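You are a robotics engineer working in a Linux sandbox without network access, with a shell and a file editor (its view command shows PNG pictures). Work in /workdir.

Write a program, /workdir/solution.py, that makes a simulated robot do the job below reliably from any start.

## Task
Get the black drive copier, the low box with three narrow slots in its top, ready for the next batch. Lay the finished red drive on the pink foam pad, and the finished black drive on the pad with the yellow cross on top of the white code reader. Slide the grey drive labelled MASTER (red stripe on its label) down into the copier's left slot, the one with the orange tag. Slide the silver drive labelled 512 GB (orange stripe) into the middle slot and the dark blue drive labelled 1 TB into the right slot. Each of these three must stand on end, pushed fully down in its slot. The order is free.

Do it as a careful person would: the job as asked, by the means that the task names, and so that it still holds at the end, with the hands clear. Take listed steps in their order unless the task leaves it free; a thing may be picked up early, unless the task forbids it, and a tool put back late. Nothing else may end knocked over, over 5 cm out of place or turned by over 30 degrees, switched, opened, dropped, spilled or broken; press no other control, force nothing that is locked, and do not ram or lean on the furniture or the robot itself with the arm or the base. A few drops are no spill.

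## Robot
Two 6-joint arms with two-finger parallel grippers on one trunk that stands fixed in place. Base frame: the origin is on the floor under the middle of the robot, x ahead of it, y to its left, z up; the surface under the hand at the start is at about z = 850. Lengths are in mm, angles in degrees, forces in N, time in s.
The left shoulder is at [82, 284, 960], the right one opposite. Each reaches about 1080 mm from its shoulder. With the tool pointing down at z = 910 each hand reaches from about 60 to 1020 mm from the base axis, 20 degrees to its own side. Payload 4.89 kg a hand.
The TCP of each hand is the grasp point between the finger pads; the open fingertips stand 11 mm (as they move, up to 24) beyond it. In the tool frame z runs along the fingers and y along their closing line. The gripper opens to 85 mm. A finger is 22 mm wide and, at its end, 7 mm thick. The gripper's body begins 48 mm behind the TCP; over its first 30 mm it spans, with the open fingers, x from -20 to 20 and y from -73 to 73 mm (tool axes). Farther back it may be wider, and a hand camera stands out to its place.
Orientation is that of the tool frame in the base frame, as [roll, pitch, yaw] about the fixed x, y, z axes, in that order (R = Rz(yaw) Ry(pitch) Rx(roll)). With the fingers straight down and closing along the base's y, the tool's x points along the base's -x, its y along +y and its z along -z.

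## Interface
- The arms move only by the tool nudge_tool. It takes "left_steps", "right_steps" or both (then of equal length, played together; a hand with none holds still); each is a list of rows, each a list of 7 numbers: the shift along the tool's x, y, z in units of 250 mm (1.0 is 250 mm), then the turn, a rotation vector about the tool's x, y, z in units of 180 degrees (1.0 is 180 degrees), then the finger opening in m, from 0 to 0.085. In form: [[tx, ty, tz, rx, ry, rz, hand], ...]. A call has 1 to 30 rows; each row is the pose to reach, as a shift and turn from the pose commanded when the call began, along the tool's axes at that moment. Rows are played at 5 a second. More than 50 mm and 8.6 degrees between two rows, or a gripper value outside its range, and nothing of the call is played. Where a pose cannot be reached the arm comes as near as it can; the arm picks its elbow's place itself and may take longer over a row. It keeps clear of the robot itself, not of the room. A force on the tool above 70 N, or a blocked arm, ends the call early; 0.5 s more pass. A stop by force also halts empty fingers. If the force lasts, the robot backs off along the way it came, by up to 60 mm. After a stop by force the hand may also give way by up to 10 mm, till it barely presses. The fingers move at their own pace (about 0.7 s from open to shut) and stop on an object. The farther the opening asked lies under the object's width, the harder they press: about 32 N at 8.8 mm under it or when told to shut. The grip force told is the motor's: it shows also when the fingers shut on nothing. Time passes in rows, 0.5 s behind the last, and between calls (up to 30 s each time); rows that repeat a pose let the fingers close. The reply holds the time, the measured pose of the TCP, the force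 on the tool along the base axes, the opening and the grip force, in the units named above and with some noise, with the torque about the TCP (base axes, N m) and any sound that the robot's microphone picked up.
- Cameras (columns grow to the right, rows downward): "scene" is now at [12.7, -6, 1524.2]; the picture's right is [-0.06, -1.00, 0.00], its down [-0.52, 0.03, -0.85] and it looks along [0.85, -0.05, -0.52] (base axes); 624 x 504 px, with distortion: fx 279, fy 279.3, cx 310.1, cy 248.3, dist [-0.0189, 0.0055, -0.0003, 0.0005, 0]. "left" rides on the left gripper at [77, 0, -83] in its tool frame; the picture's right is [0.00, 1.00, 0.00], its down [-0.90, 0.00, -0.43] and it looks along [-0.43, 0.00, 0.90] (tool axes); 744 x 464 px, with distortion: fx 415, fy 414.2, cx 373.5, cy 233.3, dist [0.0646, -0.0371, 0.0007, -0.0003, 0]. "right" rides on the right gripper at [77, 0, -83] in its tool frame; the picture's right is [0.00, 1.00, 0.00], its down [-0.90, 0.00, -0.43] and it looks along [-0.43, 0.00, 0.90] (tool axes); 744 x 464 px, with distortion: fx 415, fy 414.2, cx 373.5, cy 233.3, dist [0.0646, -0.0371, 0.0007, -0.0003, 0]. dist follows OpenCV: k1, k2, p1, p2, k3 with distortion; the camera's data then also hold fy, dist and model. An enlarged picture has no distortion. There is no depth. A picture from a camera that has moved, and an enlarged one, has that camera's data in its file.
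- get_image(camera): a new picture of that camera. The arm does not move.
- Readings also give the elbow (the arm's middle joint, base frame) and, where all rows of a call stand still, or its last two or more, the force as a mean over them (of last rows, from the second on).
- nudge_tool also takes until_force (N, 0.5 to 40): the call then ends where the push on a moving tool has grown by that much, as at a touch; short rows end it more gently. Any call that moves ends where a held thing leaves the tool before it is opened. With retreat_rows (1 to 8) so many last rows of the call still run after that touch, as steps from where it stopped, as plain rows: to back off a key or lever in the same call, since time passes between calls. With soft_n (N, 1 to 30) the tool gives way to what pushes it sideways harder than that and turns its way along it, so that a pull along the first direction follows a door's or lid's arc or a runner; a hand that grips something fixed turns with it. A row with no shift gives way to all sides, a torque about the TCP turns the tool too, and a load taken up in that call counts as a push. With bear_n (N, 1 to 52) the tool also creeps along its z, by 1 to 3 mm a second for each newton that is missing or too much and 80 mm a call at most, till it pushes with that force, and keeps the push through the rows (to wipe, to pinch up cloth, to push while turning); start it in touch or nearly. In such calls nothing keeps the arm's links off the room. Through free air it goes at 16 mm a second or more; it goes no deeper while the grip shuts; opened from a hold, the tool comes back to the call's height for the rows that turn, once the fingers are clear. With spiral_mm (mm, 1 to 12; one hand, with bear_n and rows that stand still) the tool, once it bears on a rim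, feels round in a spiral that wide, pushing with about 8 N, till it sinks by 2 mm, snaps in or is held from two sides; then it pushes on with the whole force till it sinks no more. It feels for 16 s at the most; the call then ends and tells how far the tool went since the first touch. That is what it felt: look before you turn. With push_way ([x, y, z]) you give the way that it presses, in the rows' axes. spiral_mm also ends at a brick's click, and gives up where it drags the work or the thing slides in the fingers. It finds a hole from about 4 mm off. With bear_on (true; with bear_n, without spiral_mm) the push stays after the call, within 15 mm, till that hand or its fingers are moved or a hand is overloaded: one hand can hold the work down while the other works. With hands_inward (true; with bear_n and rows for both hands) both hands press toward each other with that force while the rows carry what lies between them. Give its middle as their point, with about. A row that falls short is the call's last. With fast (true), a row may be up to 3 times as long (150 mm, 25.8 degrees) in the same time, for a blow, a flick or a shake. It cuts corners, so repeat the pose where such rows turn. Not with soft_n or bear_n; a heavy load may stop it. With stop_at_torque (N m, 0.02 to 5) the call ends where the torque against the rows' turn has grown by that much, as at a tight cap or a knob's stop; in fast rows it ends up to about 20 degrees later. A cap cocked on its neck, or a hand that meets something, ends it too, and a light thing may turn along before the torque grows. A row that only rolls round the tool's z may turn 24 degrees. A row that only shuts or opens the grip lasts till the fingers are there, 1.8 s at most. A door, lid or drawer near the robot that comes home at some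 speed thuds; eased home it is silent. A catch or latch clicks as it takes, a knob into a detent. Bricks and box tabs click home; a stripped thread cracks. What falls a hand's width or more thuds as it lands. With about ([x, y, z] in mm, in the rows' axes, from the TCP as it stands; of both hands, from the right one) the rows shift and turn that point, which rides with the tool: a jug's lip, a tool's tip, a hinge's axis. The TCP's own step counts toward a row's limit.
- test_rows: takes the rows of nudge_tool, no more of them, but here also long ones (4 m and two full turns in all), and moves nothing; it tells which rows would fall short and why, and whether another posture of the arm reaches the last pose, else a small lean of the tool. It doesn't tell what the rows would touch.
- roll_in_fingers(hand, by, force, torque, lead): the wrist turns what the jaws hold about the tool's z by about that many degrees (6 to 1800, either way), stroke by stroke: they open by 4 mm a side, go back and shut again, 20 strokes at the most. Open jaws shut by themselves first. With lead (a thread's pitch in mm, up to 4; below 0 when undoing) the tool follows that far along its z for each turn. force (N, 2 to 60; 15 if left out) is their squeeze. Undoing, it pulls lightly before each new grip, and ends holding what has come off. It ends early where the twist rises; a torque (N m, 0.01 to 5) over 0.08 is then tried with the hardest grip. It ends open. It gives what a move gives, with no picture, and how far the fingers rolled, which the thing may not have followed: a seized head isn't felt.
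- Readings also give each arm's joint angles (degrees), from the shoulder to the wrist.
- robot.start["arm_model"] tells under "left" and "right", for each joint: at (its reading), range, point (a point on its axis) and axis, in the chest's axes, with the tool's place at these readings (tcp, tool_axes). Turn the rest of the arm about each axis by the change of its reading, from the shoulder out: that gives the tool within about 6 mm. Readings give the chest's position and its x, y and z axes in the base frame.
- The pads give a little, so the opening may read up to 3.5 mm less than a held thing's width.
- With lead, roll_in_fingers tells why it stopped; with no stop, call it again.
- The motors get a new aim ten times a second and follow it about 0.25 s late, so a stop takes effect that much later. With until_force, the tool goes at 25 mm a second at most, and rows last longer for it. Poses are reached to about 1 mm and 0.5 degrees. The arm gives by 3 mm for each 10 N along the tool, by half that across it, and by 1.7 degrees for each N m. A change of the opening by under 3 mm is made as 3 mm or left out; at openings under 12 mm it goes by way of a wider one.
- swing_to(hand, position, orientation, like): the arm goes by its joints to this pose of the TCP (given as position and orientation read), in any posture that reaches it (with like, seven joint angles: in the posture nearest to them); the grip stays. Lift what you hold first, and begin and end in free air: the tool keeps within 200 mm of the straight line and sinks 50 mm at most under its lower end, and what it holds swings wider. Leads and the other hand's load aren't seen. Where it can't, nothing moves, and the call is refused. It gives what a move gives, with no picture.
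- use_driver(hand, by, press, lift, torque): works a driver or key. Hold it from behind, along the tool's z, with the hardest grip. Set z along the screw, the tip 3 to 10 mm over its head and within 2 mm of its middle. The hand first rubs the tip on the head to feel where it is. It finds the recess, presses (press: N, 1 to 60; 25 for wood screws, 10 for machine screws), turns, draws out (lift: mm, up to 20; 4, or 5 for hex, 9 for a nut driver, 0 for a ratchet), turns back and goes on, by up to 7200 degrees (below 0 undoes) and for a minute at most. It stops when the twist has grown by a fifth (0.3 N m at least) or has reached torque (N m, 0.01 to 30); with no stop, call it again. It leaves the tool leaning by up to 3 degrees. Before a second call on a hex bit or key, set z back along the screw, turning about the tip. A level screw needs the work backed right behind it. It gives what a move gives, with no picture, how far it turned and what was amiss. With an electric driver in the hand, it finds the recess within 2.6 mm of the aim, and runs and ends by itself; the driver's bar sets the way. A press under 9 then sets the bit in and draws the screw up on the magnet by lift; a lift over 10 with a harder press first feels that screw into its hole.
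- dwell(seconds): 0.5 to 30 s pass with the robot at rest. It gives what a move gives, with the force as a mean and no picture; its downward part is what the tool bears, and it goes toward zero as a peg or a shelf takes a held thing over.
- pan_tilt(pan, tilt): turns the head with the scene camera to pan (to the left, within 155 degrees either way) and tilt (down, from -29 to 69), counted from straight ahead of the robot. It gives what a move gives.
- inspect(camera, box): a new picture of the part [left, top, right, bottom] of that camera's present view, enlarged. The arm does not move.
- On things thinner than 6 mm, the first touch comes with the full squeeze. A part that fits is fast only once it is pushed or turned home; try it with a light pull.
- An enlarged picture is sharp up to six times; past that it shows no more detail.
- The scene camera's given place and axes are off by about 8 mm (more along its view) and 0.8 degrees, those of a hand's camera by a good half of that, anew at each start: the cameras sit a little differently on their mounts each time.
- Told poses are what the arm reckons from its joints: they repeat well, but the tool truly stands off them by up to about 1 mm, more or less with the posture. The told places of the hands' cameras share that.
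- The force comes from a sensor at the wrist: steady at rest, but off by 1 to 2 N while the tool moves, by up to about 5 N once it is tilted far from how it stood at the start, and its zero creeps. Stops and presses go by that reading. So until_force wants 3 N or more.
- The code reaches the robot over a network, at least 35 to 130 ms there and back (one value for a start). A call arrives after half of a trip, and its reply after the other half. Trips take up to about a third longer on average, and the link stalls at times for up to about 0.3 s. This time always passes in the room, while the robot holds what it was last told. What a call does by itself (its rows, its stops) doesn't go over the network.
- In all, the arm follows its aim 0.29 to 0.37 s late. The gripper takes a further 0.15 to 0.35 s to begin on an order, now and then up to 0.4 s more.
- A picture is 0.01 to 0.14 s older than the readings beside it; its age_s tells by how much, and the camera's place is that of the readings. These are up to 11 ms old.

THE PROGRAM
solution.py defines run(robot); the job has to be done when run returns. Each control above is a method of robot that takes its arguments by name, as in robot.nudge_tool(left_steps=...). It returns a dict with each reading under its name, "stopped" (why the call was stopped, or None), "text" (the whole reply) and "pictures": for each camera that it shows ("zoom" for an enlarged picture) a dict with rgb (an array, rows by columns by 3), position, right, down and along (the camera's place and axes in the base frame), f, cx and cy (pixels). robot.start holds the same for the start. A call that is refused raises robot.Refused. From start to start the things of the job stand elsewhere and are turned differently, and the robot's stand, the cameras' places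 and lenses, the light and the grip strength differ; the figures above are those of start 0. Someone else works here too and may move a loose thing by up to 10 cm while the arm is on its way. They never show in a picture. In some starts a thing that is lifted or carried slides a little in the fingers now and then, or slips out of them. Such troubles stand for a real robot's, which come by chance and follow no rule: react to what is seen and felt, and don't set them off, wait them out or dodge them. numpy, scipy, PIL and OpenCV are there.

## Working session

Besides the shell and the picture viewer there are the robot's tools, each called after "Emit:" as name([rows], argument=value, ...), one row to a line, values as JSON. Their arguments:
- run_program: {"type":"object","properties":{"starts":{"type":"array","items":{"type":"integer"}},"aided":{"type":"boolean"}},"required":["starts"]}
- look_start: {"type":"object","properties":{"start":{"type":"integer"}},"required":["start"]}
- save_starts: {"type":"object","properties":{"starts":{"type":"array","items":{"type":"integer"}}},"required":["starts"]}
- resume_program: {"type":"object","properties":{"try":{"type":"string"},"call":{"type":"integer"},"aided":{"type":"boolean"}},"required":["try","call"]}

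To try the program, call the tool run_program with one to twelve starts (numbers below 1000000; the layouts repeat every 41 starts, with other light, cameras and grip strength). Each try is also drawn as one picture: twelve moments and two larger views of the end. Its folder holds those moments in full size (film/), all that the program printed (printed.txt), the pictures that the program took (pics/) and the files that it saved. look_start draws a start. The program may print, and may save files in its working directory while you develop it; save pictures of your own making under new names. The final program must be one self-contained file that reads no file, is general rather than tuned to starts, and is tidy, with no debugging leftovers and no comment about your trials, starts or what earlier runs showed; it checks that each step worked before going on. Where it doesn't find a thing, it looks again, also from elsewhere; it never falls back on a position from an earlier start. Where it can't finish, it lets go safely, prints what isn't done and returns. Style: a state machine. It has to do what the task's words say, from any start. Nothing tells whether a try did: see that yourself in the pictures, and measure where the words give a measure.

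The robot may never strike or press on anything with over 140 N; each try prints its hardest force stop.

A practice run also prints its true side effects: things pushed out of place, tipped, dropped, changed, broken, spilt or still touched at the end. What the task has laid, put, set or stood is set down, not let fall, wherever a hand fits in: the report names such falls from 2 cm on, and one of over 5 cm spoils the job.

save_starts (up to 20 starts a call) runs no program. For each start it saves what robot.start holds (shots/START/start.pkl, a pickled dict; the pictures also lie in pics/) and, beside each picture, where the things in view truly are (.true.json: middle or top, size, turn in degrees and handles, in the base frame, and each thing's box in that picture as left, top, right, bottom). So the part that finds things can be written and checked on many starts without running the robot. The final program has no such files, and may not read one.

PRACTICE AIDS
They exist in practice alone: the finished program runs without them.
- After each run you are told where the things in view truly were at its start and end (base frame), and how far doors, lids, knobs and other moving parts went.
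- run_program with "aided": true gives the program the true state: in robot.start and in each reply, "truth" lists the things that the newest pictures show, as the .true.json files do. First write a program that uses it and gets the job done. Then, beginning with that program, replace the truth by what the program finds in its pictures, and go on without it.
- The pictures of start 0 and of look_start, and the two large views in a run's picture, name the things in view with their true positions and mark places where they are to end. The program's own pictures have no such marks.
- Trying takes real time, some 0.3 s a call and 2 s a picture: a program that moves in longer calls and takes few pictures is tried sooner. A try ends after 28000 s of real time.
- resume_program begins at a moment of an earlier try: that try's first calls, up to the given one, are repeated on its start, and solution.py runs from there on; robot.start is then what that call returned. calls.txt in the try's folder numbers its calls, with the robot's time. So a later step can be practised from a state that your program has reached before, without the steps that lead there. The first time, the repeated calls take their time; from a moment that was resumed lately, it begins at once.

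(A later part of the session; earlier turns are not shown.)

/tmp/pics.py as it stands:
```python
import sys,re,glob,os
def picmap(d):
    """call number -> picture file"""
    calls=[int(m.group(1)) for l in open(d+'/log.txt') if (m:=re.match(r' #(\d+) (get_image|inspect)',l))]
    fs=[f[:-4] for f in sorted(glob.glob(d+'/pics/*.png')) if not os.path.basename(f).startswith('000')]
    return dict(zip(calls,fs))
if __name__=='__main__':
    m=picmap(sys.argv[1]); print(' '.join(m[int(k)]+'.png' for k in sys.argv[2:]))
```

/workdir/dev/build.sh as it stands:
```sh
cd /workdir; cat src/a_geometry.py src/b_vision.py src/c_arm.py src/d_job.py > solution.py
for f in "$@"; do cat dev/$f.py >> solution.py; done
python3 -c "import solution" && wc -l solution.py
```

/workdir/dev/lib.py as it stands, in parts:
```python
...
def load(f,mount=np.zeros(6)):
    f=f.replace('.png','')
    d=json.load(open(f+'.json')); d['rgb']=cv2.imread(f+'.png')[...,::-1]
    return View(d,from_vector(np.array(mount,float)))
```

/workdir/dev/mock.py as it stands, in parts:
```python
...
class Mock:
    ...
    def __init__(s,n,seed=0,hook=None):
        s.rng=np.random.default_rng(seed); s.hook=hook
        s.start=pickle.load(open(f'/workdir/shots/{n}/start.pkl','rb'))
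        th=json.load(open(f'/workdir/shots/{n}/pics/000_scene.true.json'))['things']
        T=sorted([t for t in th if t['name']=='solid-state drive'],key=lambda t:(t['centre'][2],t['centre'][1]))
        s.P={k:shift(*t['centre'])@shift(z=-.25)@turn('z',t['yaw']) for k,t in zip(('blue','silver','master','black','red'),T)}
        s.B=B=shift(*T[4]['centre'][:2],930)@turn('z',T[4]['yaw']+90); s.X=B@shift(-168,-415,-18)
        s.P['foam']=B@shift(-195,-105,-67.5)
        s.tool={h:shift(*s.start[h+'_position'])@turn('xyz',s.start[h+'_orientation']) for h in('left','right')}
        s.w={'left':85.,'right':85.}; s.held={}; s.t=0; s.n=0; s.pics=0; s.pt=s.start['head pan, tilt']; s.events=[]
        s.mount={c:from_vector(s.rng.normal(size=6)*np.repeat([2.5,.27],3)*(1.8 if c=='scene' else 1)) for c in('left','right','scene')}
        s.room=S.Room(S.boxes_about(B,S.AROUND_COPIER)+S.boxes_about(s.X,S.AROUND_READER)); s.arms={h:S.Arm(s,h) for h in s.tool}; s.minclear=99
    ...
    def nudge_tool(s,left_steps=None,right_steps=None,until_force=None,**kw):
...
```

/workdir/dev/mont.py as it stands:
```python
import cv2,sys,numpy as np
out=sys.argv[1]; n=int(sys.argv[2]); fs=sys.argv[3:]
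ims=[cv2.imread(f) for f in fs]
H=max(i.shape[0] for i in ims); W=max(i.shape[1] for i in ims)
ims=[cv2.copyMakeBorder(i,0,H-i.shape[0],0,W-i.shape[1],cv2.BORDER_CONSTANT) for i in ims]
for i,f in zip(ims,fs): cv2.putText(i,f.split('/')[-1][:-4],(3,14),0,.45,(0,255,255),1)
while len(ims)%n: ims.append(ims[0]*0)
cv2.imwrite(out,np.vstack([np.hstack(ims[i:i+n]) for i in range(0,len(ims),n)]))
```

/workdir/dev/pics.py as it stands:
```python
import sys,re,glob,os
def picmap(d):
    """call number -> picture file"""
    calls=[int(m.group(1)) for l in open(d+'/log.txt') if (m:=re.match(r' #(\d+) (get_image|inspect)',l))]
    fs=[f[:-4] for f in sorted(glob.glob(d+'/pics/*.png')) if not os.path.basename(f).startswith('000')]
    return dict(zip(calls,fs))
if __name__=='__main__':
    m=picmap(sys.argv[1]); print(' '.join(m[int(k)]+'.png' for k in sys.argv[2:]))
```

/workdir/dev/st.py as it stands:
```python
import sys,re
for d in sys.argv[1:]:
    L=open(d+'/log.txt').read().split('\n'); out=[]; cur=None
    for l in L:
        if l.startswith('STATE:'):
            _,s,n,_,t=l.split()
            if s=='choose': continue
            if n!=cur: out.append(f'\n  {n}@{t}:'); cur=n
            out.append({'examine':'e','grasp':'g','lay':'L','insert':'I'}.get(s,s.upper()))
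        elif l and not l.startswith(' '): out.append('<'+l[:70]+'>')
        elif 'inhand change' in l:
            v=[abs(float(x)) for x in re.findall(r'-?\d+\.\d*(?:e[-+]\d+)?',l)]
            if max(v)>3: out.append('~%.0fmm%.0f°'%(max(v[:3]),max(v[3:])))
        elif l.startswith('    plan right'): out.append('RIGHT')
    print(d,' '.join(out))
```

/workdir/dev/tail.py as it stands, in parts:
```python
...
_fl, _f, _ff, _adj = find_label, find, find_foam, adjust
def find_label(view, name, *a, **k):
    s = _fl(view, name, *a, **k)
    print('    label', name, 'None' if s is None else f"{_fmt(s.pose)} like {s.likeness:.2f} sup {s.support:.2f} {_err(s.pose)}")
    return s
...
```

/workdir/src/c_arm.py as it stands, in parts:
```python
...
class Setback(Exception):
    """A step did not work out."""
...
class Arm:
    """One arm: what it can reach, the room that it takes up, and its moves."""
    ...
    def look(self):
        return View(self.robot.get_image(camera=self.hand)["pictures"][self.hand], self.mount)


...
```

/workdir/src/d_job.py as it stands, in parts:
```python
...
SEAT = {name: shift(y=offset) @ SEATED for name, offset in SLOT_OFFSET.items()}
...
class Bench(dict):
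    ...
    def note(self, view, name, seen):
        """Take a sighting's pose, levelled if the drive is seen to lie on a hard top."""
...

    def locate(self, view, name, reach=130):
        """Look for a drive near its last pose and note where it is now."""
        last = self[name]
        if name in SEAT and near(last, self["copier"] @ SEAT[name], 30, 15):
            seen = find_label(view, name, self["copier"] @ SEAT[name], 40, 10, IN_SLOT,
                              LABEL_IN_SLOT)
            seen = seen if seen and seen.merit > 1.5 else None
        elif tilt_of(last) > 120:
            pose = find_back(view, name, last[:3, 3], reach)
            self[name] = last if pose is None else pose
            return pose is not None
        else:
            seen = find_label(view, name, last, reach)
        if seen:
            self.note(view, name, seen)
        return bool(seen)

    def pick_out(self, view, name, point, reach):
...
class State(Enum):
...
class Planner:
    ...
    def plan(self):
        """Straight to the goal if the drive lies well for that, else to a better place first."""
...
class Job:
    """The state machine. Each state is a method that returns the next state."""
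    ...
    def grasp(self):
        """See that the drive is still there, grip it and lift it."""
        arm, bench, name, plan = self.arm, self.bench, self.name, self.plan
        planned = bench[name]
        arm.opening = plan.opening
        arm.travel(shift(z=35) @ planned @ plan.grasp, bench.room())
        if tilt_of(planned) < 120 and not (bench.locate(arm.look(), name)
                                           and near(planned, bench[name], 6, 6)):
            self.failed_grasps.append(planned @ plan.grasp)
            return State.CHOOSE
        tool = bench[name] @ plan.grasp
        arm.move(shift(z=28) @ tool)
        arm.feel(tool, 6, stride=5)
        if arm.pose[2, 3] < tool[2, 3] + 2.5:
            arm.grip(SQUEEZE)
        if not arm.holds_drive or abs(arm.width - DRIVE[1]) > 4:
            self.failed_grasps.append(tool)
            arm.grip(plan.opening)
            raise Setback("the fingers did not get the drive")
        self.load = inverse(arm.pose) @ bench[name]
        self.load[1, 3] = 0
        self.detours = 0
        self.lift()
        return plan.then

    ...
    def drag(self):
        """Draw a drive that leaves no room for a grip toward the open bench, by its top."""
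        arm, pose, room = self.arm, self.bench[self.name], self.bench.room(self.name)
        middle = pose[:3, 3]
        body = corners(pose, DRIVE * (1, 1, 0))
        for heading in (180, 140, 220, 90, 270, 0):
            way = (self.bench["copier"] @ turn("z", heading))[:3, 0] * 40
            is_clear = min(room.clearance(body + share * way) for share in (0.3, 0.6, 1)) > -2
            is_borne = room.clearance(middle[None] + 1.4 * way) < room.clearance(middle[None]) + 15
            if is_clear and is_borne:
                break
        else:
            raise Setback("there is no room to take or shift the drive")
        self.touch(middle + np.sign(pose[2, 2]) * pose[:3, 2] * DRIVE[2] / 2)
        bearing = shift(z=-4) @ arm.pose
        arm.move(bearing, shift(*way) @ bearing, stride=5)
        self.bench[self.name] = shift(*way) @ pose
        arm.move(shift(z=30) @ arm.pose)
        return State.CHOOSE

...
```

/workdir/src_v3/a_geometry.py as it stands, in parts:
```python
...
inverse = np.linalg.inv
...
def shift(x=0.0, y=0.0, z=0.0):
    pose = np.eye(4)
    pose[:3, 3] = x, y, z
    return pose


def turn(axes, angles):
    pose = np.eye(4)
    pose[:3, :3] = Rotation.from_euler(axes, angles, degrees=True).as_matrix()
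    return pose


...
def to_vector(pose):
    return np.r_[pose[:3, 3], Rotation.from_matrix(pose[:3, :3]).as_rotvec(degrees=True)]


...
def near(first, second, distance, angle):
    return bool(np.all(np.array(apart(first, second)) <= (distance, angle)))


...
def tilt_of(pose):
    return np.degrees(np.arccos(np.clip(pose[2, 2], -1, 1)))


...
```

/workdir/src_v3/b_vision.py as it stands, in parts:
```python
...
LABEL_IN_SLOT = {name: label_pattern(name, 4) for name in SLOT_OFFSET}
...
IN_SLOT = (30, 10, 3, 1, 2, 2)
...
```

View /tmp/m.png

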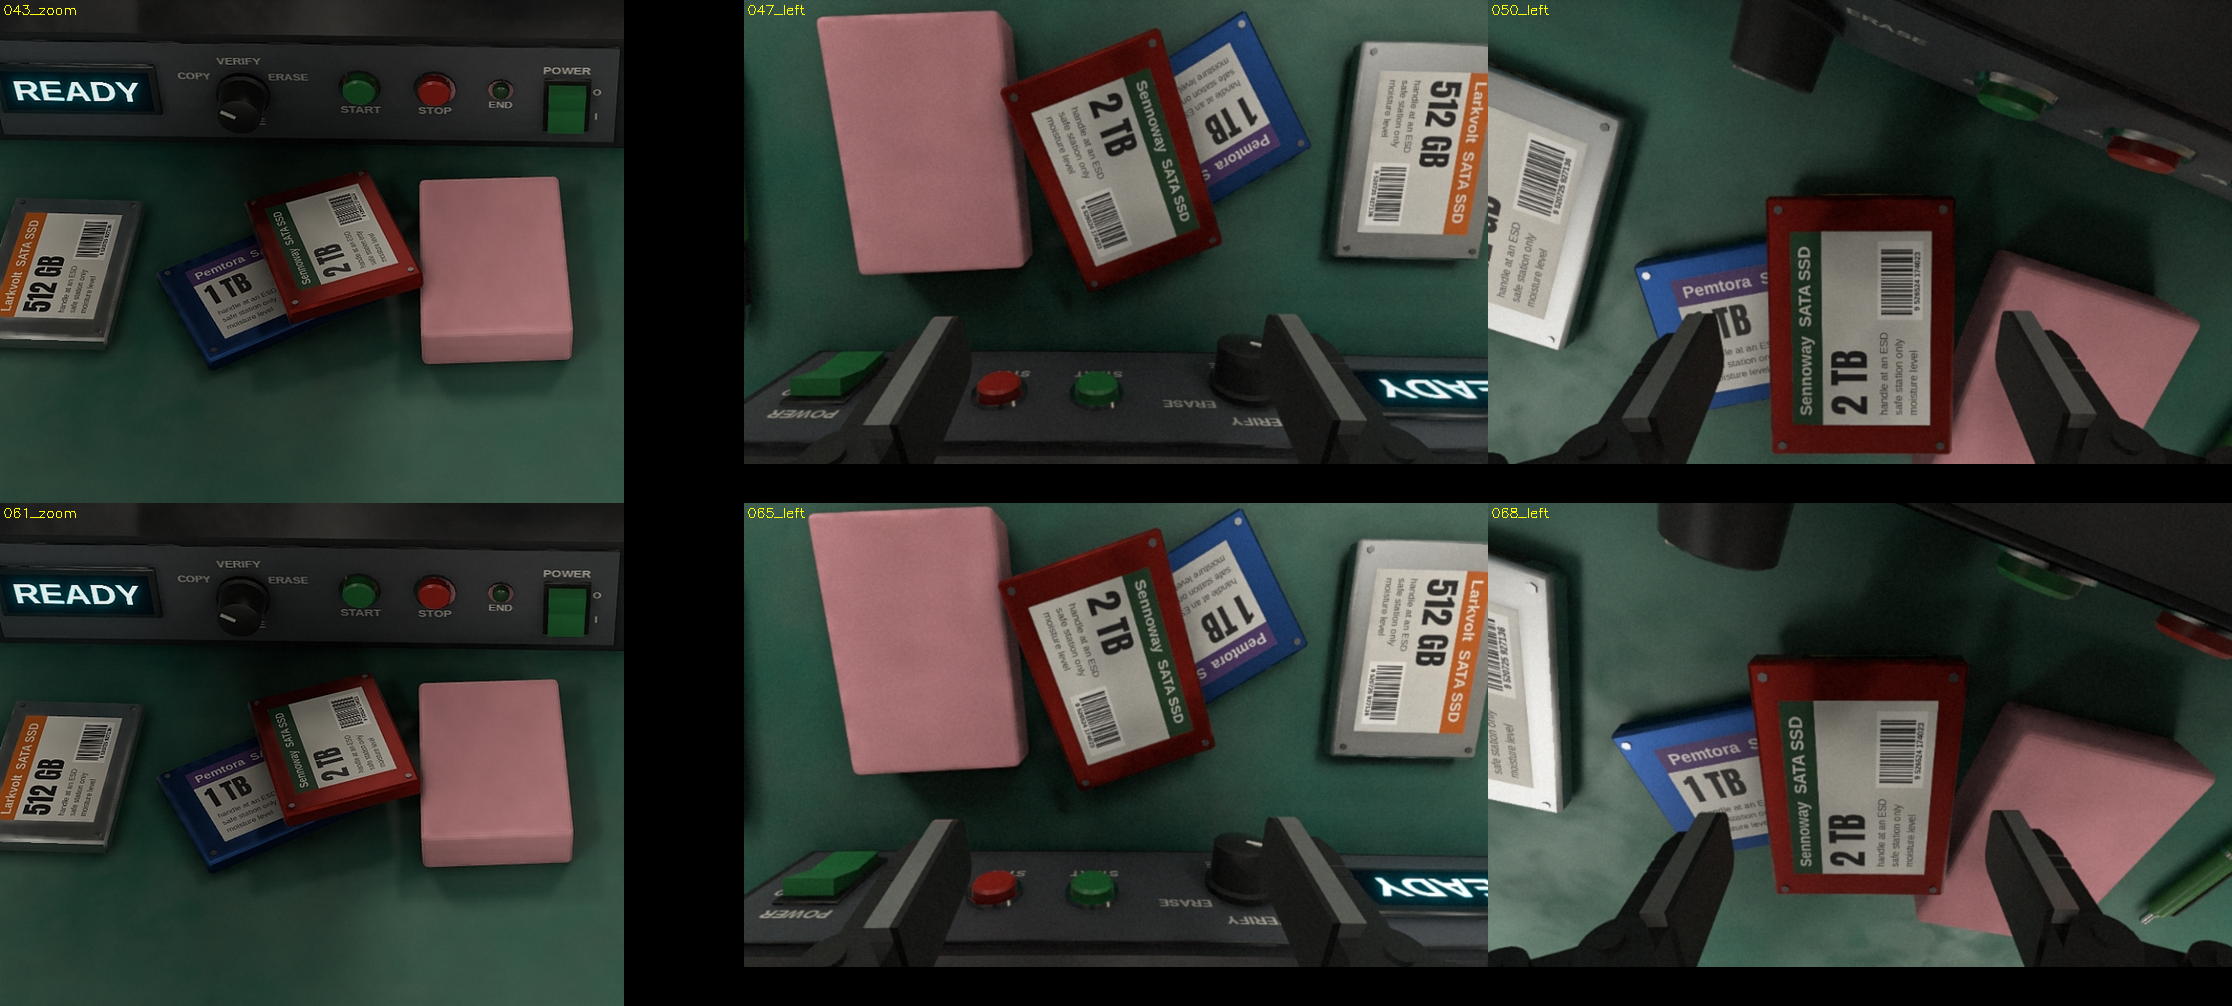

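```bash
cd /workdir && f(){ python3 dev/pics.py runs/$1 $(awk "/#$2 /,/#$3 /" runs/$1/log.txt | grep -o "^ #[0-9]* \(get_image\|inspect\)" | tr -dc '0-9\n' | sed -n '1p;3p;4p'); }; python3 dev/mont.py /tmp/m.png 3 $(f 018_start101 47 70) $(f 018_start396 87 110) $(f 018_start312 164 180); python3 dev/st.py runs/018_start101 runs/018_start396 | grep black
```

```text
  black@63.1: e g L <LAY (black): the drive left the fingers> RECOVER SEARCH e g L 
  black@185.4: e g L <LAY (black): the drive left the fingers> RECOVER SEARCH e DRAG e g L e g L 
```

View /tmp/m.png

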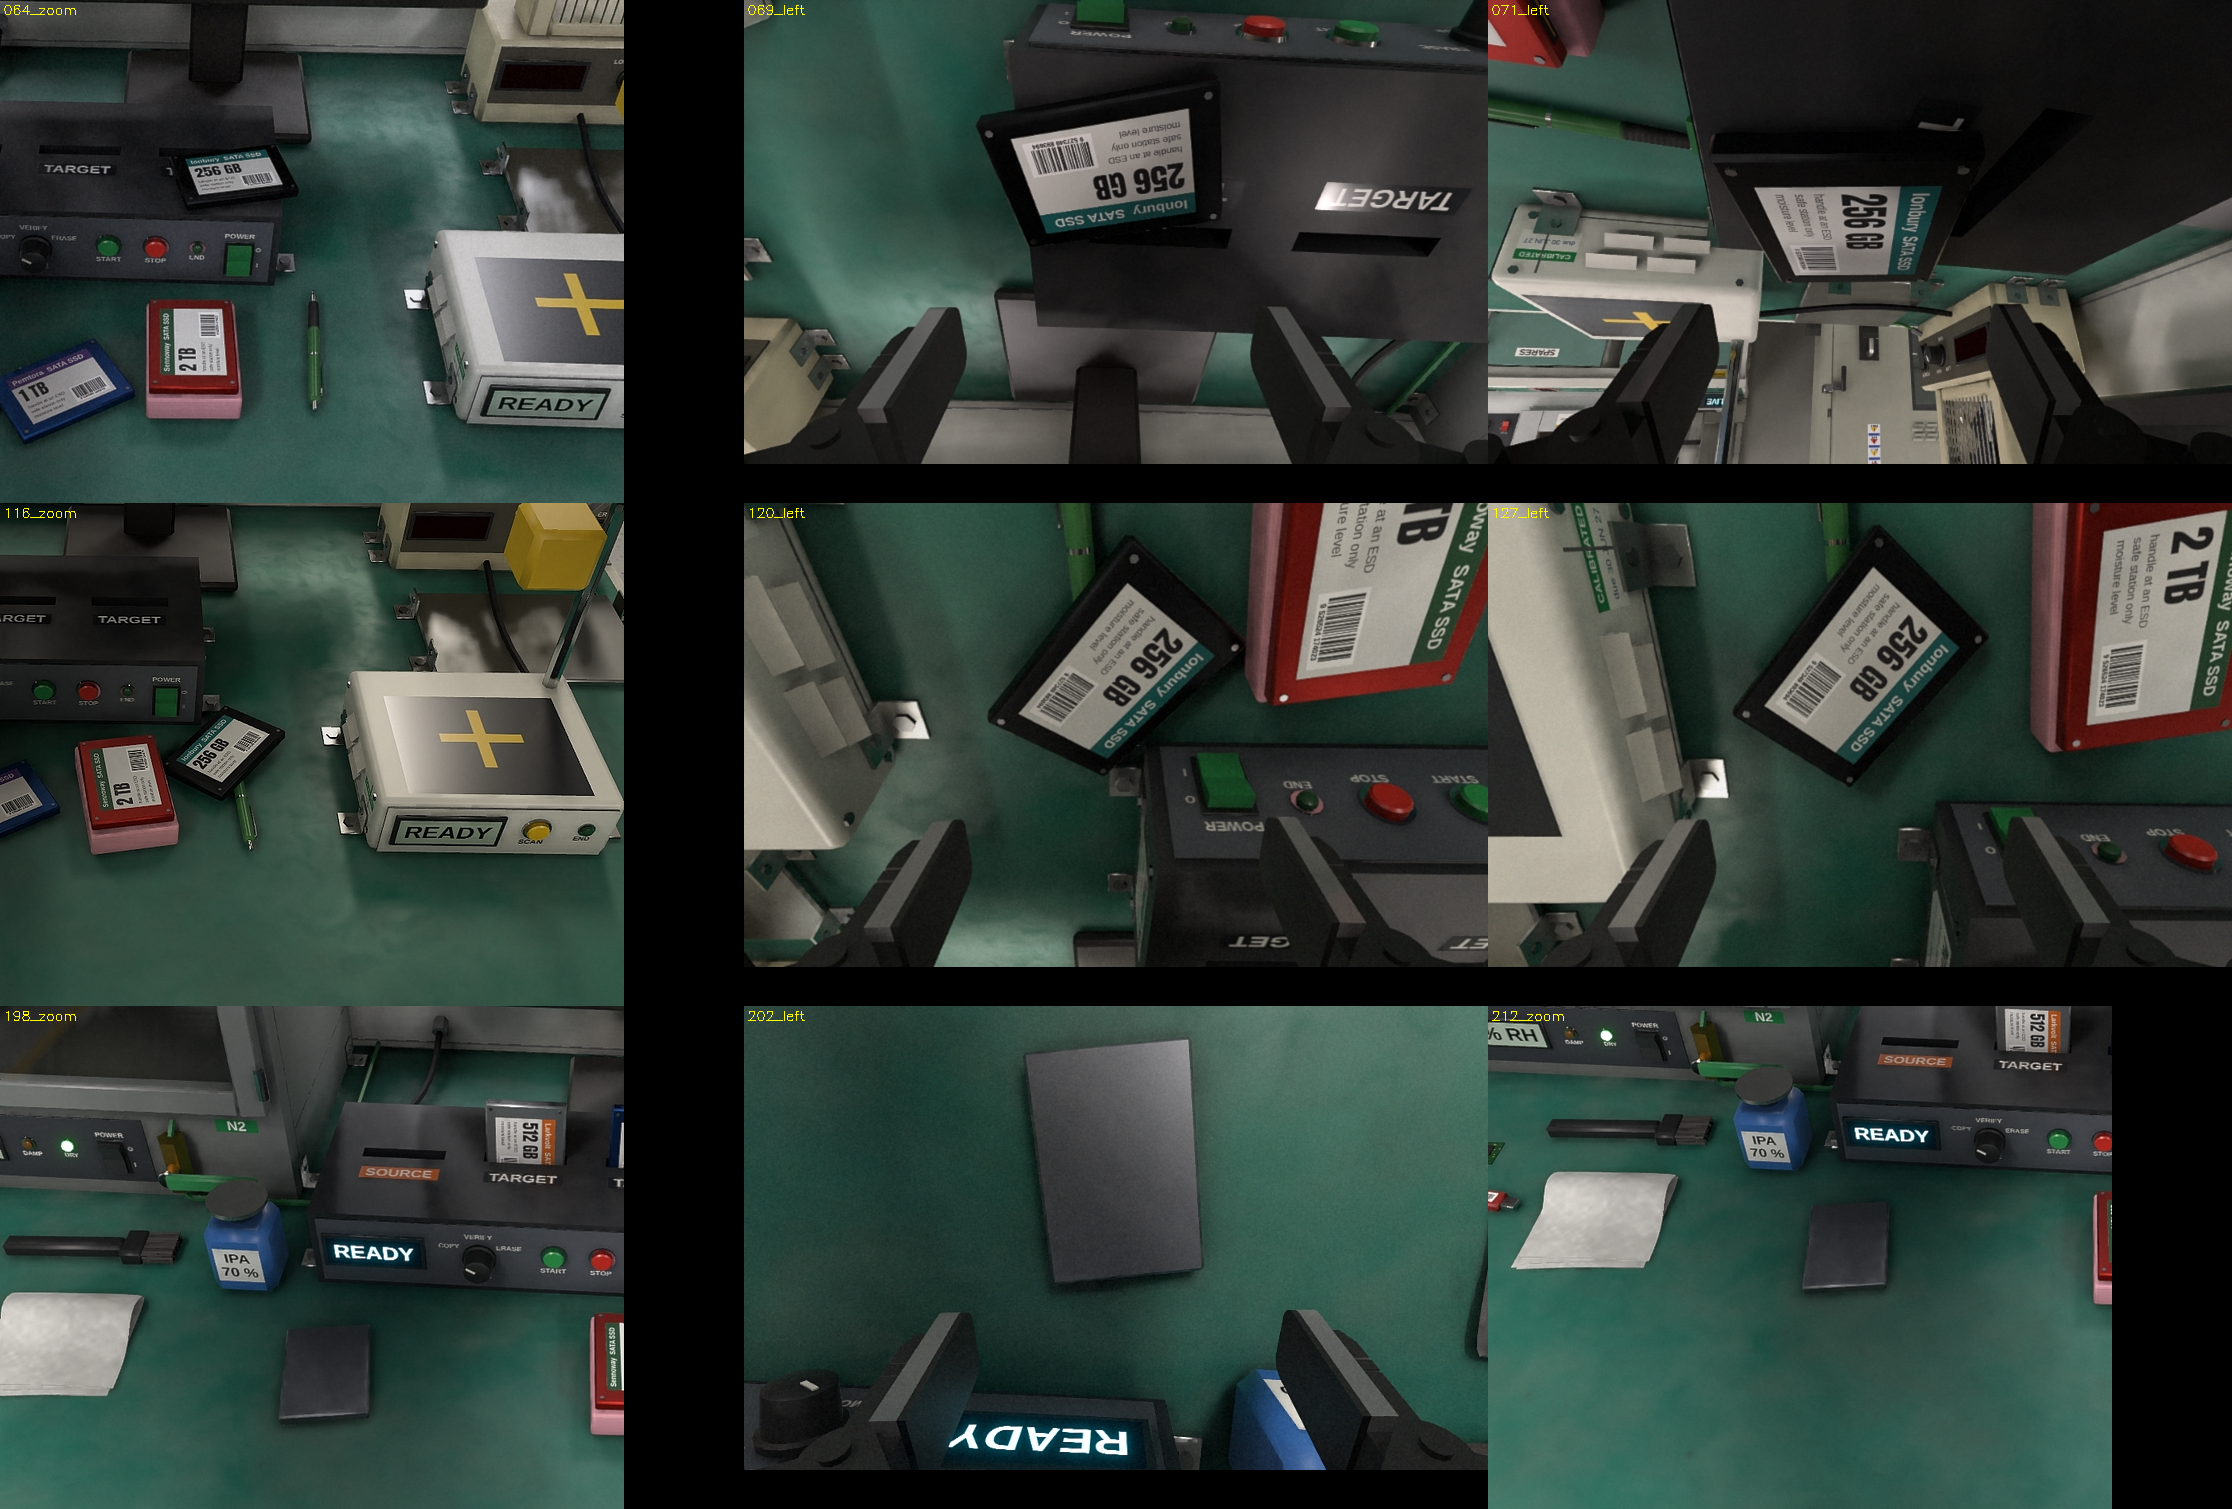

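```bash
cd /workdir && python3 - <<'EOF'
p='src/d_job.py'; s=open(p).read()
def rep(a,b,n=1):
    global s
    assert s.count(a)==n,(a,s.count(a))
    s=s.replace(a,b)
rep('''    def locate(self, view, name, reach=130):
        """Look for a drive near its last pose and note where it is now."""
        last = self[name]
        if name in SEAT and near(last, self["copier"] @ SEAT[name], 30, 15):
            seen = find_label(view, name, self["copier"] @ SEAT[name], 40, 10, IN_SLOT,
                              LABEL_IN_SLOT)
            seen = seen if seen and seen.merit > 1.5 else None
''','''    def locate(self, view, name, reach=130, least_merit=1.55):
        """Look for a drive near its last pose and note where it is now."""
        last = self[name]
        if name in SEAT and near(last, self["copier"] @ SEAT[name], 30, 15):
            seen = find_label(view, name, self["copier"] @ SEAT[name], 40, 10, IN_SLOT,
                              LABEL_IN_SLOT)
''')
rep('''        if seen:
            self.note(view, name, seen)
        return bool(seen)
''','''        if not seen or seen.merit < least_merit:
            return False
        self.note(view, name, seen)
        return True
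''')
rep('''        if tilt_of(planned) < 120 and not (bench.locate(arm.look(), name)
''','''        if tilt_of(planned) < 120 and not (bench.locate(arm.look(), name, least_merit=0)
''')
rep('''turn("z", heading))[:3, 0] * 40''','''turn("z", heading))[:3, 0] * 30''')
open(p,'w').write(s)
EOF
cat > dev/fault2.py <<'EOF'


# ======== development fault injection: the foam is not where it is believed
_lay = Job.lay
_OFF = [(90, 0, 10), (-95, 0, -15), (0, -95, 20), (0, 95, -20), (-65, -70, 0), (60, 75, 5)]
def _lay2(s):
    if s.name == 'red' and not hasattr(s, '_f'):
        s._f = _OFF[_KEYS.index(_K)]; print('FAULT foam', s._f)
        s.bench['foam'] = shift(*s._f[:2]) @ s.bench['foam'] @ turn('z', s._f[2])
    return _lay(s)
Job.lay = _lay2
_pend = Job.pending
Job.pending = lambda s: [n for n in _pend(s) if n == 'red']
_run = run
def run(robot):
    global _K
    _K = round(robot.start['pictures']['scene']['f'] * 10)
    _run(robot)
EOF
python3 - <<'EOF'
import pickle
ks=[round(pickle.load(open(f'/workdir/shots/{n}/start.pkl','rb'))['pictures']['scene']['f']*10) for n in (2,3,7,11,16,20)]
print(ks); open('/workdir/dev/fault2.py','a').write(f'_KEYS = {ks}\n')
s=open('/workdir/dev/fault2.py').read().replace("(90, 0, 10)","(25, -60, 10)").replace("(60, 75, 5)","(-60, 75, 5)"); open('/workdir/dev/fault2.py','w').write(s)
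EOF
sh dev/build.sh tail fault2
```

```text
[3304, 2558, 3045, 2470, 2603, 2769]
1495 solution.py
```

Emit:
run_program(starts=[2,3,7,11,16,20], aided=true)

```text
start 2: the program ran to its end; ended at 73 s after 43 calls; force stops 0; side effects: none; picture: runs/019_start2/film.png
truly, at the start (base frame, mm): solid-state drive middle [786.0, 86.0, 935.0], turned -88.0 degrees; antistatic foam pad middle [594.0, -24.0, 863.0]; solid-state drive middle [789.0, -24.0, 935.0], turned -88.0 degrees; code reader pad top [623.0, -334.0, 912.0], turned -88.0 degrees; solid-state drive middle [568.0, 338.0, 855.0], turned -110.0 degrees; solid-state drive middle [600.0, 202.0, 855.0], turned -23.0 degrees; solid-state drive middle [547.0, 89.0, 855.0], turned -174.0 degrees; code reader scan button middle [548.0, -368.0, 886.0], slid to -0.0 (shut 0.0, open 2.0); desiccator door middle [788.0, 509.0, 1114.0], turned to 0.0 degrees (shut 0.0, open 105.0); pen middle [622.0, -129.0, 855.0], turned -2.0 degrees; solvent dispenser middle [695.0, 323.0, 894.0], turned -88.0 degrees; drive copier power switch middle [692.0, -62.0, 885.0], turned to 7.0 degrees (shut -7.0, open 7.0); cleanroom wiper middle [587.0, 465.0, 853.0], its own corners [[529.0, 514.0, 851.0], [528.0, 509.0, 851.0], [532.0, 507.0, 852.0], [539.0, 511.0, 854.0]], 30% lying open; desiccator nitrogen valve middle [760.0, 377.0, 900.0], turned to -0.0 degrees (shut 0.0, open 90.0); drive copier stop button middle [693.0, 11.0, 896.0], slid to -0.0 (shut 0.0, open 2.0); drive copier mode dial middle [682.0, 116.0, 891.0], turned to -60.0 degrees (shut -60.0, open 60.0)
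truly, at the end (base frame, mm): solid-state drive middle [596.0, -24.0, 880.0], turned 4.0 degrees; antistatic foam pad middle [594.0, -25.0, 863.0]; solid-state drive middle [789.0, -24.0, 935.0], turned -88.0 degrees; code reader pad top [623.0, -334.0, 912.0], turned -88.0 degrees; solid-state drive middle [568.0, 338.0, 855.0], turned -110.0 degrees; solid-state drive middle [600.0, 202.0, 855.0], turned -23.0 degrees; solid-state drive middle [547.0, 89.0, 855.0], turned -174.0 degrees; code reader scan button middle [548.0, -368.0, 886.0], slid to -0.0 (shut 0.0, open 2.0); memory card middle [548.0, 580.0, 852.0], turned -78.0 degrees; cleanroom wiper middle [587.0, 465.0, 853.0], its own corners [[529.0, 514.0, 851.0], [528.0, 509.0, 851.0], [532.0, 507.0, 852.0], [539.0, 511.0, 854.0]], 30% lying open; desiccator door middle [788.0, 509.0, 1114.0], turned to 0.0 degrees (shut 0.0, open 105.0); flash drive middle [603.0, 571.0, 855.0], turned -96.0 degrees; flash module middle [540.0, 679.0, 851.0], turned -83.0 degrees
truly, parts that move: code reader scan button slides from 0 (shut) to 2 (open) mm: -0 at the start, -0 to -0 on the way, -0 at the end; desiccator door turns from 0 (shut) to 105 (open) degrees: 0 at the start, 0 to 0 on the way, 0 at the end; drive copier power switch turns from -7 (shut) to 7 (open) degrees: 7 at the start, 7 to 7 on the way, 7 at the end; desiccator nitrogen valve turns from 0 (shut) to 90 (open) degrees: -0 at the start, -0 to -0 on the way, -0 at the end; drive copier stop button slides from 0 (shut) to 2 (open) mm: -0 at the start, -0 to -0 on the way, -0 at the end; drive copier mode dial turns from -60 (shut) to 60 (open) degrees: -60 at the start, -60 to -60 on the way, -60 at the end; drive copier start button slides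 from 0 (shut) to 2 (open) mm: -0 at the start, -0 to -0 on the way, -0 at the end; desiccator power switch turns from -7 (shut) to 7 (open) degrees: 7 at the start, 7 to 7 on the way, 7 at the end
FAULT foam (25, -60, 10)
Not in place: black, silver, blue, master

start 3: the program ran to its end; ended at 89 s after 47 calls; force stops 0; side effects: none; picture: runs/019_start3/film.png
truly, at the start (base frame, mm): solid-state drive middle [826.0, 131.0, 935.0], turned -86.0 degrees; antistatic foam pad middle [639.0, 12.0, 863.0]; solid-state drive middle [834.0, 22.0, 935.0], turned -86.0 degrees; code reader pad top [682.0, -296.0, 912.0], turned -86.0 degrees; solid-state drive middle [582.0, 371.0, 855.0], turned -12.0 degrees; solid-state drive middle [622.0, 236.0, 855.0], turned 3.0 degrees; solid-state drive middle [608.0, 117.0, 855.0], turned 142.0 degrees; desiccator door middle [807.0, 554.0, 1114.0], turned to 0.0 degrees (shut 0.0, open 105.0); solvent dispenser middle [723.0, 364.0, 894.0], turned -86.0 degrees; desiccator nitrogen valve middle [786.0, 420.0, 900.0], turned to -0.0 degrees (shut 0.0, open 90.0); cleanroom wiper middle [609.0, 501.0, 853.0], its own corners [[548.0, 547.0, 851.0], [547.0, 541.0, 851.0], [552.0, 540.0, 852.0], [558.0, 544.0, 854.0]], 30% lying open; antistatic brush middle [731.0, 521.0, 857.0], turned -83.0 degrees; desiccator power switch middle [813.0, 525.0, 896.0], turned to 7.0 degrees (shut -7.0, open 7.0); flash drive middle [619.0, 607.0, 855.0], turned -94.0 degrees; memory card middle [564.0, 613.0, 852.0], turned -76.0 degrees; pen middle [672.0, -91.0, 855.0], turned 0.0 degrees
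truly, at the end (base frame, mm): solid-state drive middle [640.0, 12.0, 880.0], turned 6.0 degrees; antistatic foam pad middle [639.0, 12.0, 863.0]; solid-state drive middle [834.0, 22.0, 935.0], turned -86.0 degrees; code reader pad top [682.0, -296.0, 912.0], turned -86.0 degrees; solid-state drive middle [582.0, 371.0, 855.0], turned -12.0 degrees; solid-state drive middle [622.0, 236.0, 855.0], turned 3.0 degrees; solid-state drive middle [608.0, 117.0, 855.0], turned 142.0 degrees; code reader scan button middle [609.0, -333.0, 886.0], slid to -0.0 (shut 0.0, open 2.0); cleanroom wiper middle [609.0, 501.0, 853.0], its own corners [[548.0, 547.0, 851.0], [547.0, 541.0, 851.0], [552.0, 540.0, 852.0], [558.0, 544.0, 854.0]], 30% lying open; memory card middle [564.0, 613.0, 852.0], turned -76.0 degrees; desiccator door middle [807.0, 554.0, 1114.0], turned to 0.0 degrees (shut 0.0, open 105.0); flash drive middle [619.0, 607.0, 855.0], turned -94.0 degrees
truly, parts that move: desiccator door turns from 0 (shut) to 105 (open) degrees: 0 at the start, 0 to 0 on the way, 0 at the end; desiccator nitrogen valve turns from 0 (shut) to 90 (open) degrees: -0 at the start, -0 to -0 on the way, -0 at the end; desiccator power switch turns from -7 (shut) to 7 (open) degrees: 7 at the start, 7 to 7 on the way, 7 at the end; code reader scan button slides from 0 (shut) to 2 (open) mm: -0 at the start, -0 to -0 on the way, -0 at the end; drive copier power switch turns from -7 (shut) to 7 (open) degrees: 7 at the start, 7 to 7 on the way, 7 at the end; drive copier start button slides from 0 (shut) to 2 (open) mm: -0 at the start, -0 to -0 on the way, -0 at the end; drive copier mode dial turns from -60 (shut) to 60 (open) degrees: -60 at the start, -60 to -60 on the way, -60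 at the end; drive copier stop button slides from 0 (shut) to 2 (open) mm: -0 at the start, -0 to -0 on the way, -0 at the end
FAULT foam (-95, 0, -15)
Not in place: black, silver, blue, master

start 7: the program ran to its end; ended at 70 s after 41 calls; force stops 0; side effects: none; picture: runs/019_start7/film.png
truly, at the start (base frame, mm): solid-state drive middle [803.0, 17.0, 935.0], turned -93.0 degrees; antistatic foam pad middle [603.0, -78.0, 863.0]; solid-state drive middle [797.0, -92.0, 935.0], turned -93.0 degrees; code reader pad top [608.0, -389.0, 912.0], turned -93.0 degrees; solid-state drive middle [557.0, 254.0, 855.0], turned -85.0 degrees; solid-state drive middle [613.0, 147.0, 855.0], turned -4.0 degrees; solid-state drive middle [546.0, 51.0, 855.0], turned 160.0 degrees; pen middle [623.0, -184.0, 855.0], turned -7.0 degrees; drive copier power switch middle [698.0, -123.0, 885.0], turned to 7.0 degrees (shut -7.0, open 7.0); drive copier stop button middle [703.0, -51.0, 896.0], slid to -0.0 (shut 0.0, open 2.0); code reader scan button middle [531.0, -417.0, 886.0], slid to -0.0 (shut 0.0, open 2.0); drive copier start button middle [705.0, -9.0, 896.0], slid to -0.0 (shut 0.0, open 2.0); drive copier mode dial middle [700.0, 55.0, 891.0], turned to -60.0 degrees (shut -60.0, open 60.0); solvent dispenser middle [729.0, 261.0, 894.0], turned -93.0 degrees; desiccator door middle [836.0, 440.0, 1114.0], turned to 0.0 degrees (shut 0.0, open 105.0); cleanroom wiper middle [632.0, 411.0, 853.0], its own corners [[578.0, 464.0, 851.0], [576.0, 458.0, 851.0], [580.0, 457.0, 852.0], [587.0, 460.0, 854.0]], 30% lying open
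truly, at the end (base frame, mm): solid-state drive middle [603.0, -80.0, 880.0], turned -1.0 degrees; antistatic foam pad middle [603.0, -78.0, 863.0]; solid-state drive middle [797.0, -92.0, 935.0], turned -93.0 degrees; code reader pad top [608.0, -389.0, 912.0], turned -93.0 degrees; solid-state drive middle [557.0, 254.0, 855.0], turned -85.0 degrees; solid-state drive middle [613.0, 147.0, 855.0], turned -4.0 degrees; solid-state drive middle [546.0, 51.0, 855.0], turned 160.0 degrees; code reader scan button middle [531.0, -417.0, 886.0], slid to -0.0 (shut 0.0, open 2.0); memory card middle [601.0, 528.0, 852.0], turned -83.0 degrees; cleanroom wiper middle [632.0, 411.0, 853.0], its own corners [[578.0, 464.0, 851.0], [576.0, 458.0, 851.0], [580.0, 457.0, 852.0], [587.0, 460.0, 854.0]], 30% lying open; flash drive middle [656.0, 515.0, 855.0], turned -101.0 degrees; flash module middle [601.0, 628.0, 851.0], turned -88.0 degrees
truly, parts that move: drive copier power switch turns from -7 (shut) to 7 (open) degrees: 7 at the start, 7 to 7 on the way, 7 at the end; drive copier stop button slides from 0 (shut) to 2 (open) mm: -0 at the start, -0 to -0 on the way, -0 at the end; code reader scan button slides from 0 (shut) to 2 (open) mm: -0 at the start, -0 to -0 on the way, -0 at the end; drive copier start button slides from 0 (shut) to 2 (open) mm: -0 at the start, -0 to -0 on the way, -0 at the end; drive copier mode dial turns from -60 (shut) to 60 (open) degrees: -60 at the start, -60 to -60 on the way, -60 at the end; desiccator door turns from 0 (shut) to 105 (open) degrees: 0 at the start, 0 to 0 on the way, 0 at the end; desiccator nitrogen valve turns from 0 (shut) to 90 (open) degrees: -0 at the start, -0 to -0 on the way, -0 at the end; desiccator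 power switch turns from -7 (shut) to 7 (open) degrees: 7 at the start, 7 to 7 on the way, 7 at the end
FAULT foam (0, -95, 20)
Not in place: black, silver, blue, master

start 11: the program ran to its end; ended at 95 s after 47 calls; force stops 0; side effects: none; picture: runs/019_start11/film.png
truly, at the start (base frame, mm): solid-state drive middle [855.0, 44.0, 935.0], turned -96.0 degrees; antistatic foam pad middle [651.0, -40.0, 863.0]; solid-state drive middle [844.0, -65.0, 935.0], turned -96.0 degrees; code reader pad top [638.0, -350.0, 912.0], turned -96.0 degrees; solid-state drive middle [644.0, 330.0, 855.0], turned -164.0 degrees; solid-state drive middle [641.0, 200.0, 855.0], turned -59.0 degrees; solid-state drive middle [611.0, 65.0, 855.0], turned -173.0 degrees; code reader scan button middle [559.0, -374.0, 886.0], slid to -0.0 (shut 0.0, open 2.0); pen middle [664.0, -147.0, 855.0], turned -10.0 degrees; drive copier power switch middle [743.0, -90.0, 885.0], turned to 7.0 degrees (shut -7.0, open 7.0); cleanroom wiper middle [707.0, 446.0, 853.0], its own corners [[656.0, 503.0, 851.0], [654.0, 497.0, 851.0], [658.0, 495.0, 852.0], [665.0, 498.0, 854.0]], 30% lying open; drive copier stop button middle [752.0, -18.0, 896.0], slid to -0.0 (shut 0.0, open 2.0); solvent dispenser middle [796.0, 292.0, 894.0], turned -96.0 degrees; drive copier mode dial middle [755.0, 88.0, 891.0], turned to -60.0 degrees (shut -60.0, open 60.0); drive copier start button middle [757.0, 23.0, 896.0], slid to -0.0 (shut 0.0, open 2.0); memory card middle [683.0, 565.0, 852.0], turned -86.0 degrees
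truly, at the end (base frame, mm): solid-state drive middle [652.0, -39.0, 880.0], turned -4.0 degrees; antistatic foam pad middle [650.0, -39.0, 863.0]; solid-state drive middle [844.0, -65.0, 935.0], turned -96.0 degrees; code reader pad top [638.0, -350.0, 912.0], turned -96.0 degrees; solid-state drive middle [644.0, 330.0, 855.0], turned -164.0 degrees; solid-state drive middle [641.0, 200.0, 855.0], turned -59.0 degrees; solid-state drive middle [611.0, 65.0, 855.0], turned -173.0 degrees; code reader scan button middle [559.0, -374.0, 886.0], slid to -0.0 (shut 0.0, open 2.0)
truly, parts that move: code reader scan button slides from 0 (shut) to 2 (open) mm: -0 at the start, -0 to -0 on the way, -0 at the end; drive copier power switch turns from -7 (shut) to 7 (open) degrees: 7 at the start, 7 to 7 on the way, 7 at the end; drive copier stop button slides from 0 (shut) to 2 (open) mm: -0 at the start, -0 to -0 on the way, -0 at the end; drive copier mode dial turns from -60 (shut) to 60 (open) degrees: -60 at the start, -60 to -60 on the way, -60 at the end; drive copier start button slides from 0 (shut) to 2 (open) mm: -0 at the start, -0 to -0 on the way, -0 at the end; desiccator nitrogen valve turns from 0 (shut) to 90 (open) degrees: -0 at the start, -0 to -0 on the way, -0 at the end; desiccator door turns from 0 (shut) to 105 (open) degrees: 0 at the start, 0 to 0 on the way, 0 at the end; desiccator power switch turns from -7 (shut) to 7 (open) degrees: 7 at the start, 7 to 7 on the way, 7 at the end
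FAULT foam (0, 95, -20)
Not in place: black, silver, blue, master

start 16: the program ran to its end; ended at 74 s after 43 calls; force stops 0; side effects: none; picture: runs/019_start16/film.png
truly, at the start (base frame, mm): solid-state drive middle [800.0, 72.0, 935.0], turned -92.0 degrees; antistatic foam pad middle [601.0, -26.0, 863.0]; solid-state drive middle [796.0, -38.0, 935.0], turned -92.0 degrees; code reader pad top [610.0, -336.0, 912.0], turned -92.0 degrees; solid-state drive middle [616.0, 335.0, 855.0], turned -48.0 degrees; solid-state drive middle [609.0, 199.0, 855.0], turned -3.0 degrees; solid-state drive middle [561.0, 91.0, 855.0], turned -99.0 degrees; pen middle [622.0, -131.0, 855.0], turned -6.0 degrees; drive copier power switch middle [696.0, -70.0, 885.0], turned to 7.0 degrees (shut -7.0, open 7.0); drive copier stop button middle [701.0, 3.0, 896.0], slid to -0.0 (shut 0.0, open 2.0); code reader scan button middle [533.0, -365.0, 886.0], slid to -0.0 (shut 0.0, open 2.0); solvent dispenser middle [723.0, 315.0, 894.0], turned -92.0 degrees; drive copier mode dial middle [697.0, 109.0, 891.0], turned to -60.0 degrees (shut -60.0, open 60.0); cleanroom wiper middle [625.0, 464.0, 853.0], its own corners [[570.0, 516.0, 851.0], [568.0, 511.0, 851.0], [573.0, 509.0, 852.0], [580.0, 512.0, 854.0]], 30% lying open; desiccator nitrogen valve middle [792.0, 364.0, 900.0], turned to -0.0 degrees (shut 0.0, open 90.0); desiccator door middle [828.0, 495.0, 1114.0], turned to 0.0 degrees (shut 0.0, open 105.0)
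truly, at the end (base frame, mm): solid-state drive middle [601.0, -25.0, 880.0], turned 0.0 degrees; antistatic foam pad middle [601.0, -26.0, 863.0]; solid-state drive middle [796.0, -38.0, 935.0], turned -92.0 degrees; code reader pad top [610.0, -336.0, 912.0], turned -92.0 degrees; solid-state drive middle [616.0, 335.0, 855.0], turned -48.0 degrees; solid-state drive middle [609.0, 199.0, 855.0], turned -3.0 degrees; solid-state drive middle [561.0, 91.0, 855.0], turned -99.0 degrees; code reader scan button middle [533.0, -365.0, 886.0], slid to -0.0 (shut 0.0, open 2.0); cleanroom wiper middle [625.0, 464.0, 853.0], its own corners [[570.0, 516.0, 851.0], [568.0, 511.0, 851.0], [573.0, 509.0, 852.0], [580.0, 512.0, 854.0]], 30% lying open; memory card middle [593.0, 580.0, 852.0], turned -82.0 degrees
truly, parts that move: drive copier power switch turns from -7 (shut) to 7 (open) degrees: 7 at the start, 7 to 7 on the way, 7 at the end; drive copier stop button slides from 0 (shut) to 2 (open) mm: -0 at the start, -0 to -0 on the way, -0 at the end; code reader scan button slides from 0 (shut) to 2 (open) mm: -0 at the start, -0 to -0 on the way, -0 at the end; drive copier mode dial turns from -60 (shut) to 60 (open) degrees: -60 at the start, -60 to -60 on the way, -60 at the end; desiccator nitrogen valve turns from 0 (shut) to 90 (open) degrees: -0 at the start, -0 to -0 on the way, -0 at the end; desiccator door turns from 0 (shut) to 105 (open) degrees: 0 at the start, 0 to 0 on the way, 0 at the end; drive copier start button slides from 0 (shut) to 2 (open) mm: -0 at the start, -0 to -0 on the way, -0 at the end; desiccator power switch turns from -7 (shut) to 7 (open) degrees: 7 at the start, 7 to 7 on the way, 7 at the end
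FAULT foam (-65, -70, 0)
Not in place: black, silver, blue, master

start 20: the program ran to its end; ended at 81 s after 45 calls; force stops 0; side effects: none; picture: runs/019_start20/film.png
truly, at the start (base frame, mm): solid-state drive middle [833.0, 15.0, 935.0], turned -96.0 degrees; antistatic foam pad middle [628.0, -70.0, 863.0]; solid-state drive middle [822.0, -95.0, 935.0], turned -96.0 degrees; code reader pad top [617.0, -381.0, 912.0], turned -96.0 degrees; solid-state drive middle [641.0, 274.0, 855.0], turned -3.0 degrees; solid-state drive middle [662.0, 154.0, 855.0], turned 159.0 degrees; solid-state drive middle [582.0, 38.0, 855.0], turned -59.0 degrees; solvent dispenser middle [772.0, 262.0, 894.0], turned -96.0 degrees; cleanroom wiper middle [684.0, 416.0, 853.0], its own corners [[632.0, 473.0, 851.0], [630.0, 467.0, 851.0], [634.0, 465.0, 852.0], [642.0, 468.0, 854.0]], 30% lying open; desiccator nitrogen valve middle [844.0, 307.0, 900.0], turned to -0.0 degrees (shut 0.0, open 90.0); desiccator door middle [889.0, 435.0, 1114.0], turned to 0.0 degrees (shut 0.0, open 105.0); drive copier mode dial middle [733.0, 58.0, 891.0], turned to -60.0 degrees (shut -60.0, open 60.0); antistatic brush middle [808.0, 415.0, 857.0], turned -93.0 degrees; pen middle [643.0, -177.0, 855.0], turned -10.0 degrees; memory card middle [659.0, 535.0, 852.0], turned -86.0 degrees; flash drive middle [713.0, 519.0, 855.0], turned -104.0 degrees
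truly, at the end (base frame, mm): solid-state drive middle [629.0, -70.0, 880.0], turned -4.0 degrees; antistatic foam pad middle [629.0, -68.0, 863.0]; solid-state drive middle [822.0, -95.0, 935.0], turned -96.0 degrees; code reader pad top [617.0, -381.0, 912.0], turned -96.0 degrees; solid-state drive middle [641.0, 274.0, 855.0], turned -3.0 degrees; solid-state drive middle [662.0, 154.0, 855.0], turned 159.0 degrees; solid-state drive middle [582.0, 38.0, 855.0], turned -59.0 degrees; code reader scan button middle [539.0, -405.0, 886.0], slid to -0.0 (shut 0.0, open 2.0)
truly, parts that move: desiccator nitrogen valve turns from 0 (shut) to 90 (open) degrees: -0 at the start, -0 to -0 on the way, -0 at the end; desiccator door turns from 0 (shut) to 105 (open) degrees: 0 at the start, 0 to 0 on the way, 0 at the end; drive copier mode dial turns from -60 (shut) to 60 (open) degrees: -60 at the start, -60 to -60 on the way, -60 at the end; drive copier power switch turns from -7 (shut) to 7 (open) degrees: 7 at the start, 7 to 7 on the way, 7 at the end; code reader scan button slides from 0 (shut) to 2 (open) mm: -0 at the start, -0 to -0 on the way, -0 at the end; drive copier stop button slides from 0 (shut) to 2 (open) mm: -0 at the start, -0 to -0 on the way, -0 at the end; drive copier start button slides from 0 (shut) to 2 (open) mm: -0 at the start, -0 to -0 on the way, -0 at the end; desiccator power switch turns from -7 (shut) to 7 (open) degrees: 7 at the start, 7 to 7 on the way, 7 at the end
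FAULT foam (-60, 75, 5)
Not in place: black, silver, blue, master
```

```bash
cd /workdir && cat > dev/fault3.py <<'EOF'


# ======== development fault injection: let go at a random point of each long carry
_carry, _play = Job.carry, Arm.play
_armed = []
def _carry2(s, goal, up):
    final = s.plan.anchor != 'copier' or s.plan.then is State.INSERT
    if final and s.name not in _done: _armed.append(s.name)
    try: return _carry(s, goal, up)
    finally: _armed.clear()
def _play2(s, poses, origin, **o):
    if not _armed or len(poses) < 8: return _play(s, poses, origin, **o)
    _done.add(_armed[0]); n = len(poses); k = int(_rng.uniform(0.2, 0.97) * n)
    print('FAULT', _armed[0], k, 'of', n)
    rows = [(to_vector(inverse(origin) @ p) / np.repeat([250, 180], 3)).tolist() + [(s.opening if i < k - 2 else 76) / 1000] for i, p in enumerate(poses[:k + 2])]
    s.reply = s.robot.nudge_tool(left_steps=rows)
    s.reply = s.robot.nudge_tool(left_steps=[[0, 0, 0, 0, 0, 0, 0.058]])
    if not s.holds_drive: raise Setback('the drive left the fingers')
    raise Setback('regripped')
Job.carry, Arm.play = _carry2, _play2
_run = run
def run(robot):
    global _rng, _done
    _rng = np.random.default_rng(round(robot.start['pictures']['scene']['f'] * 10)); _done = set()
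    _run(robot)
EOF
sh dev/build.sh tail fault3
```

```text
1501 solution.py
```

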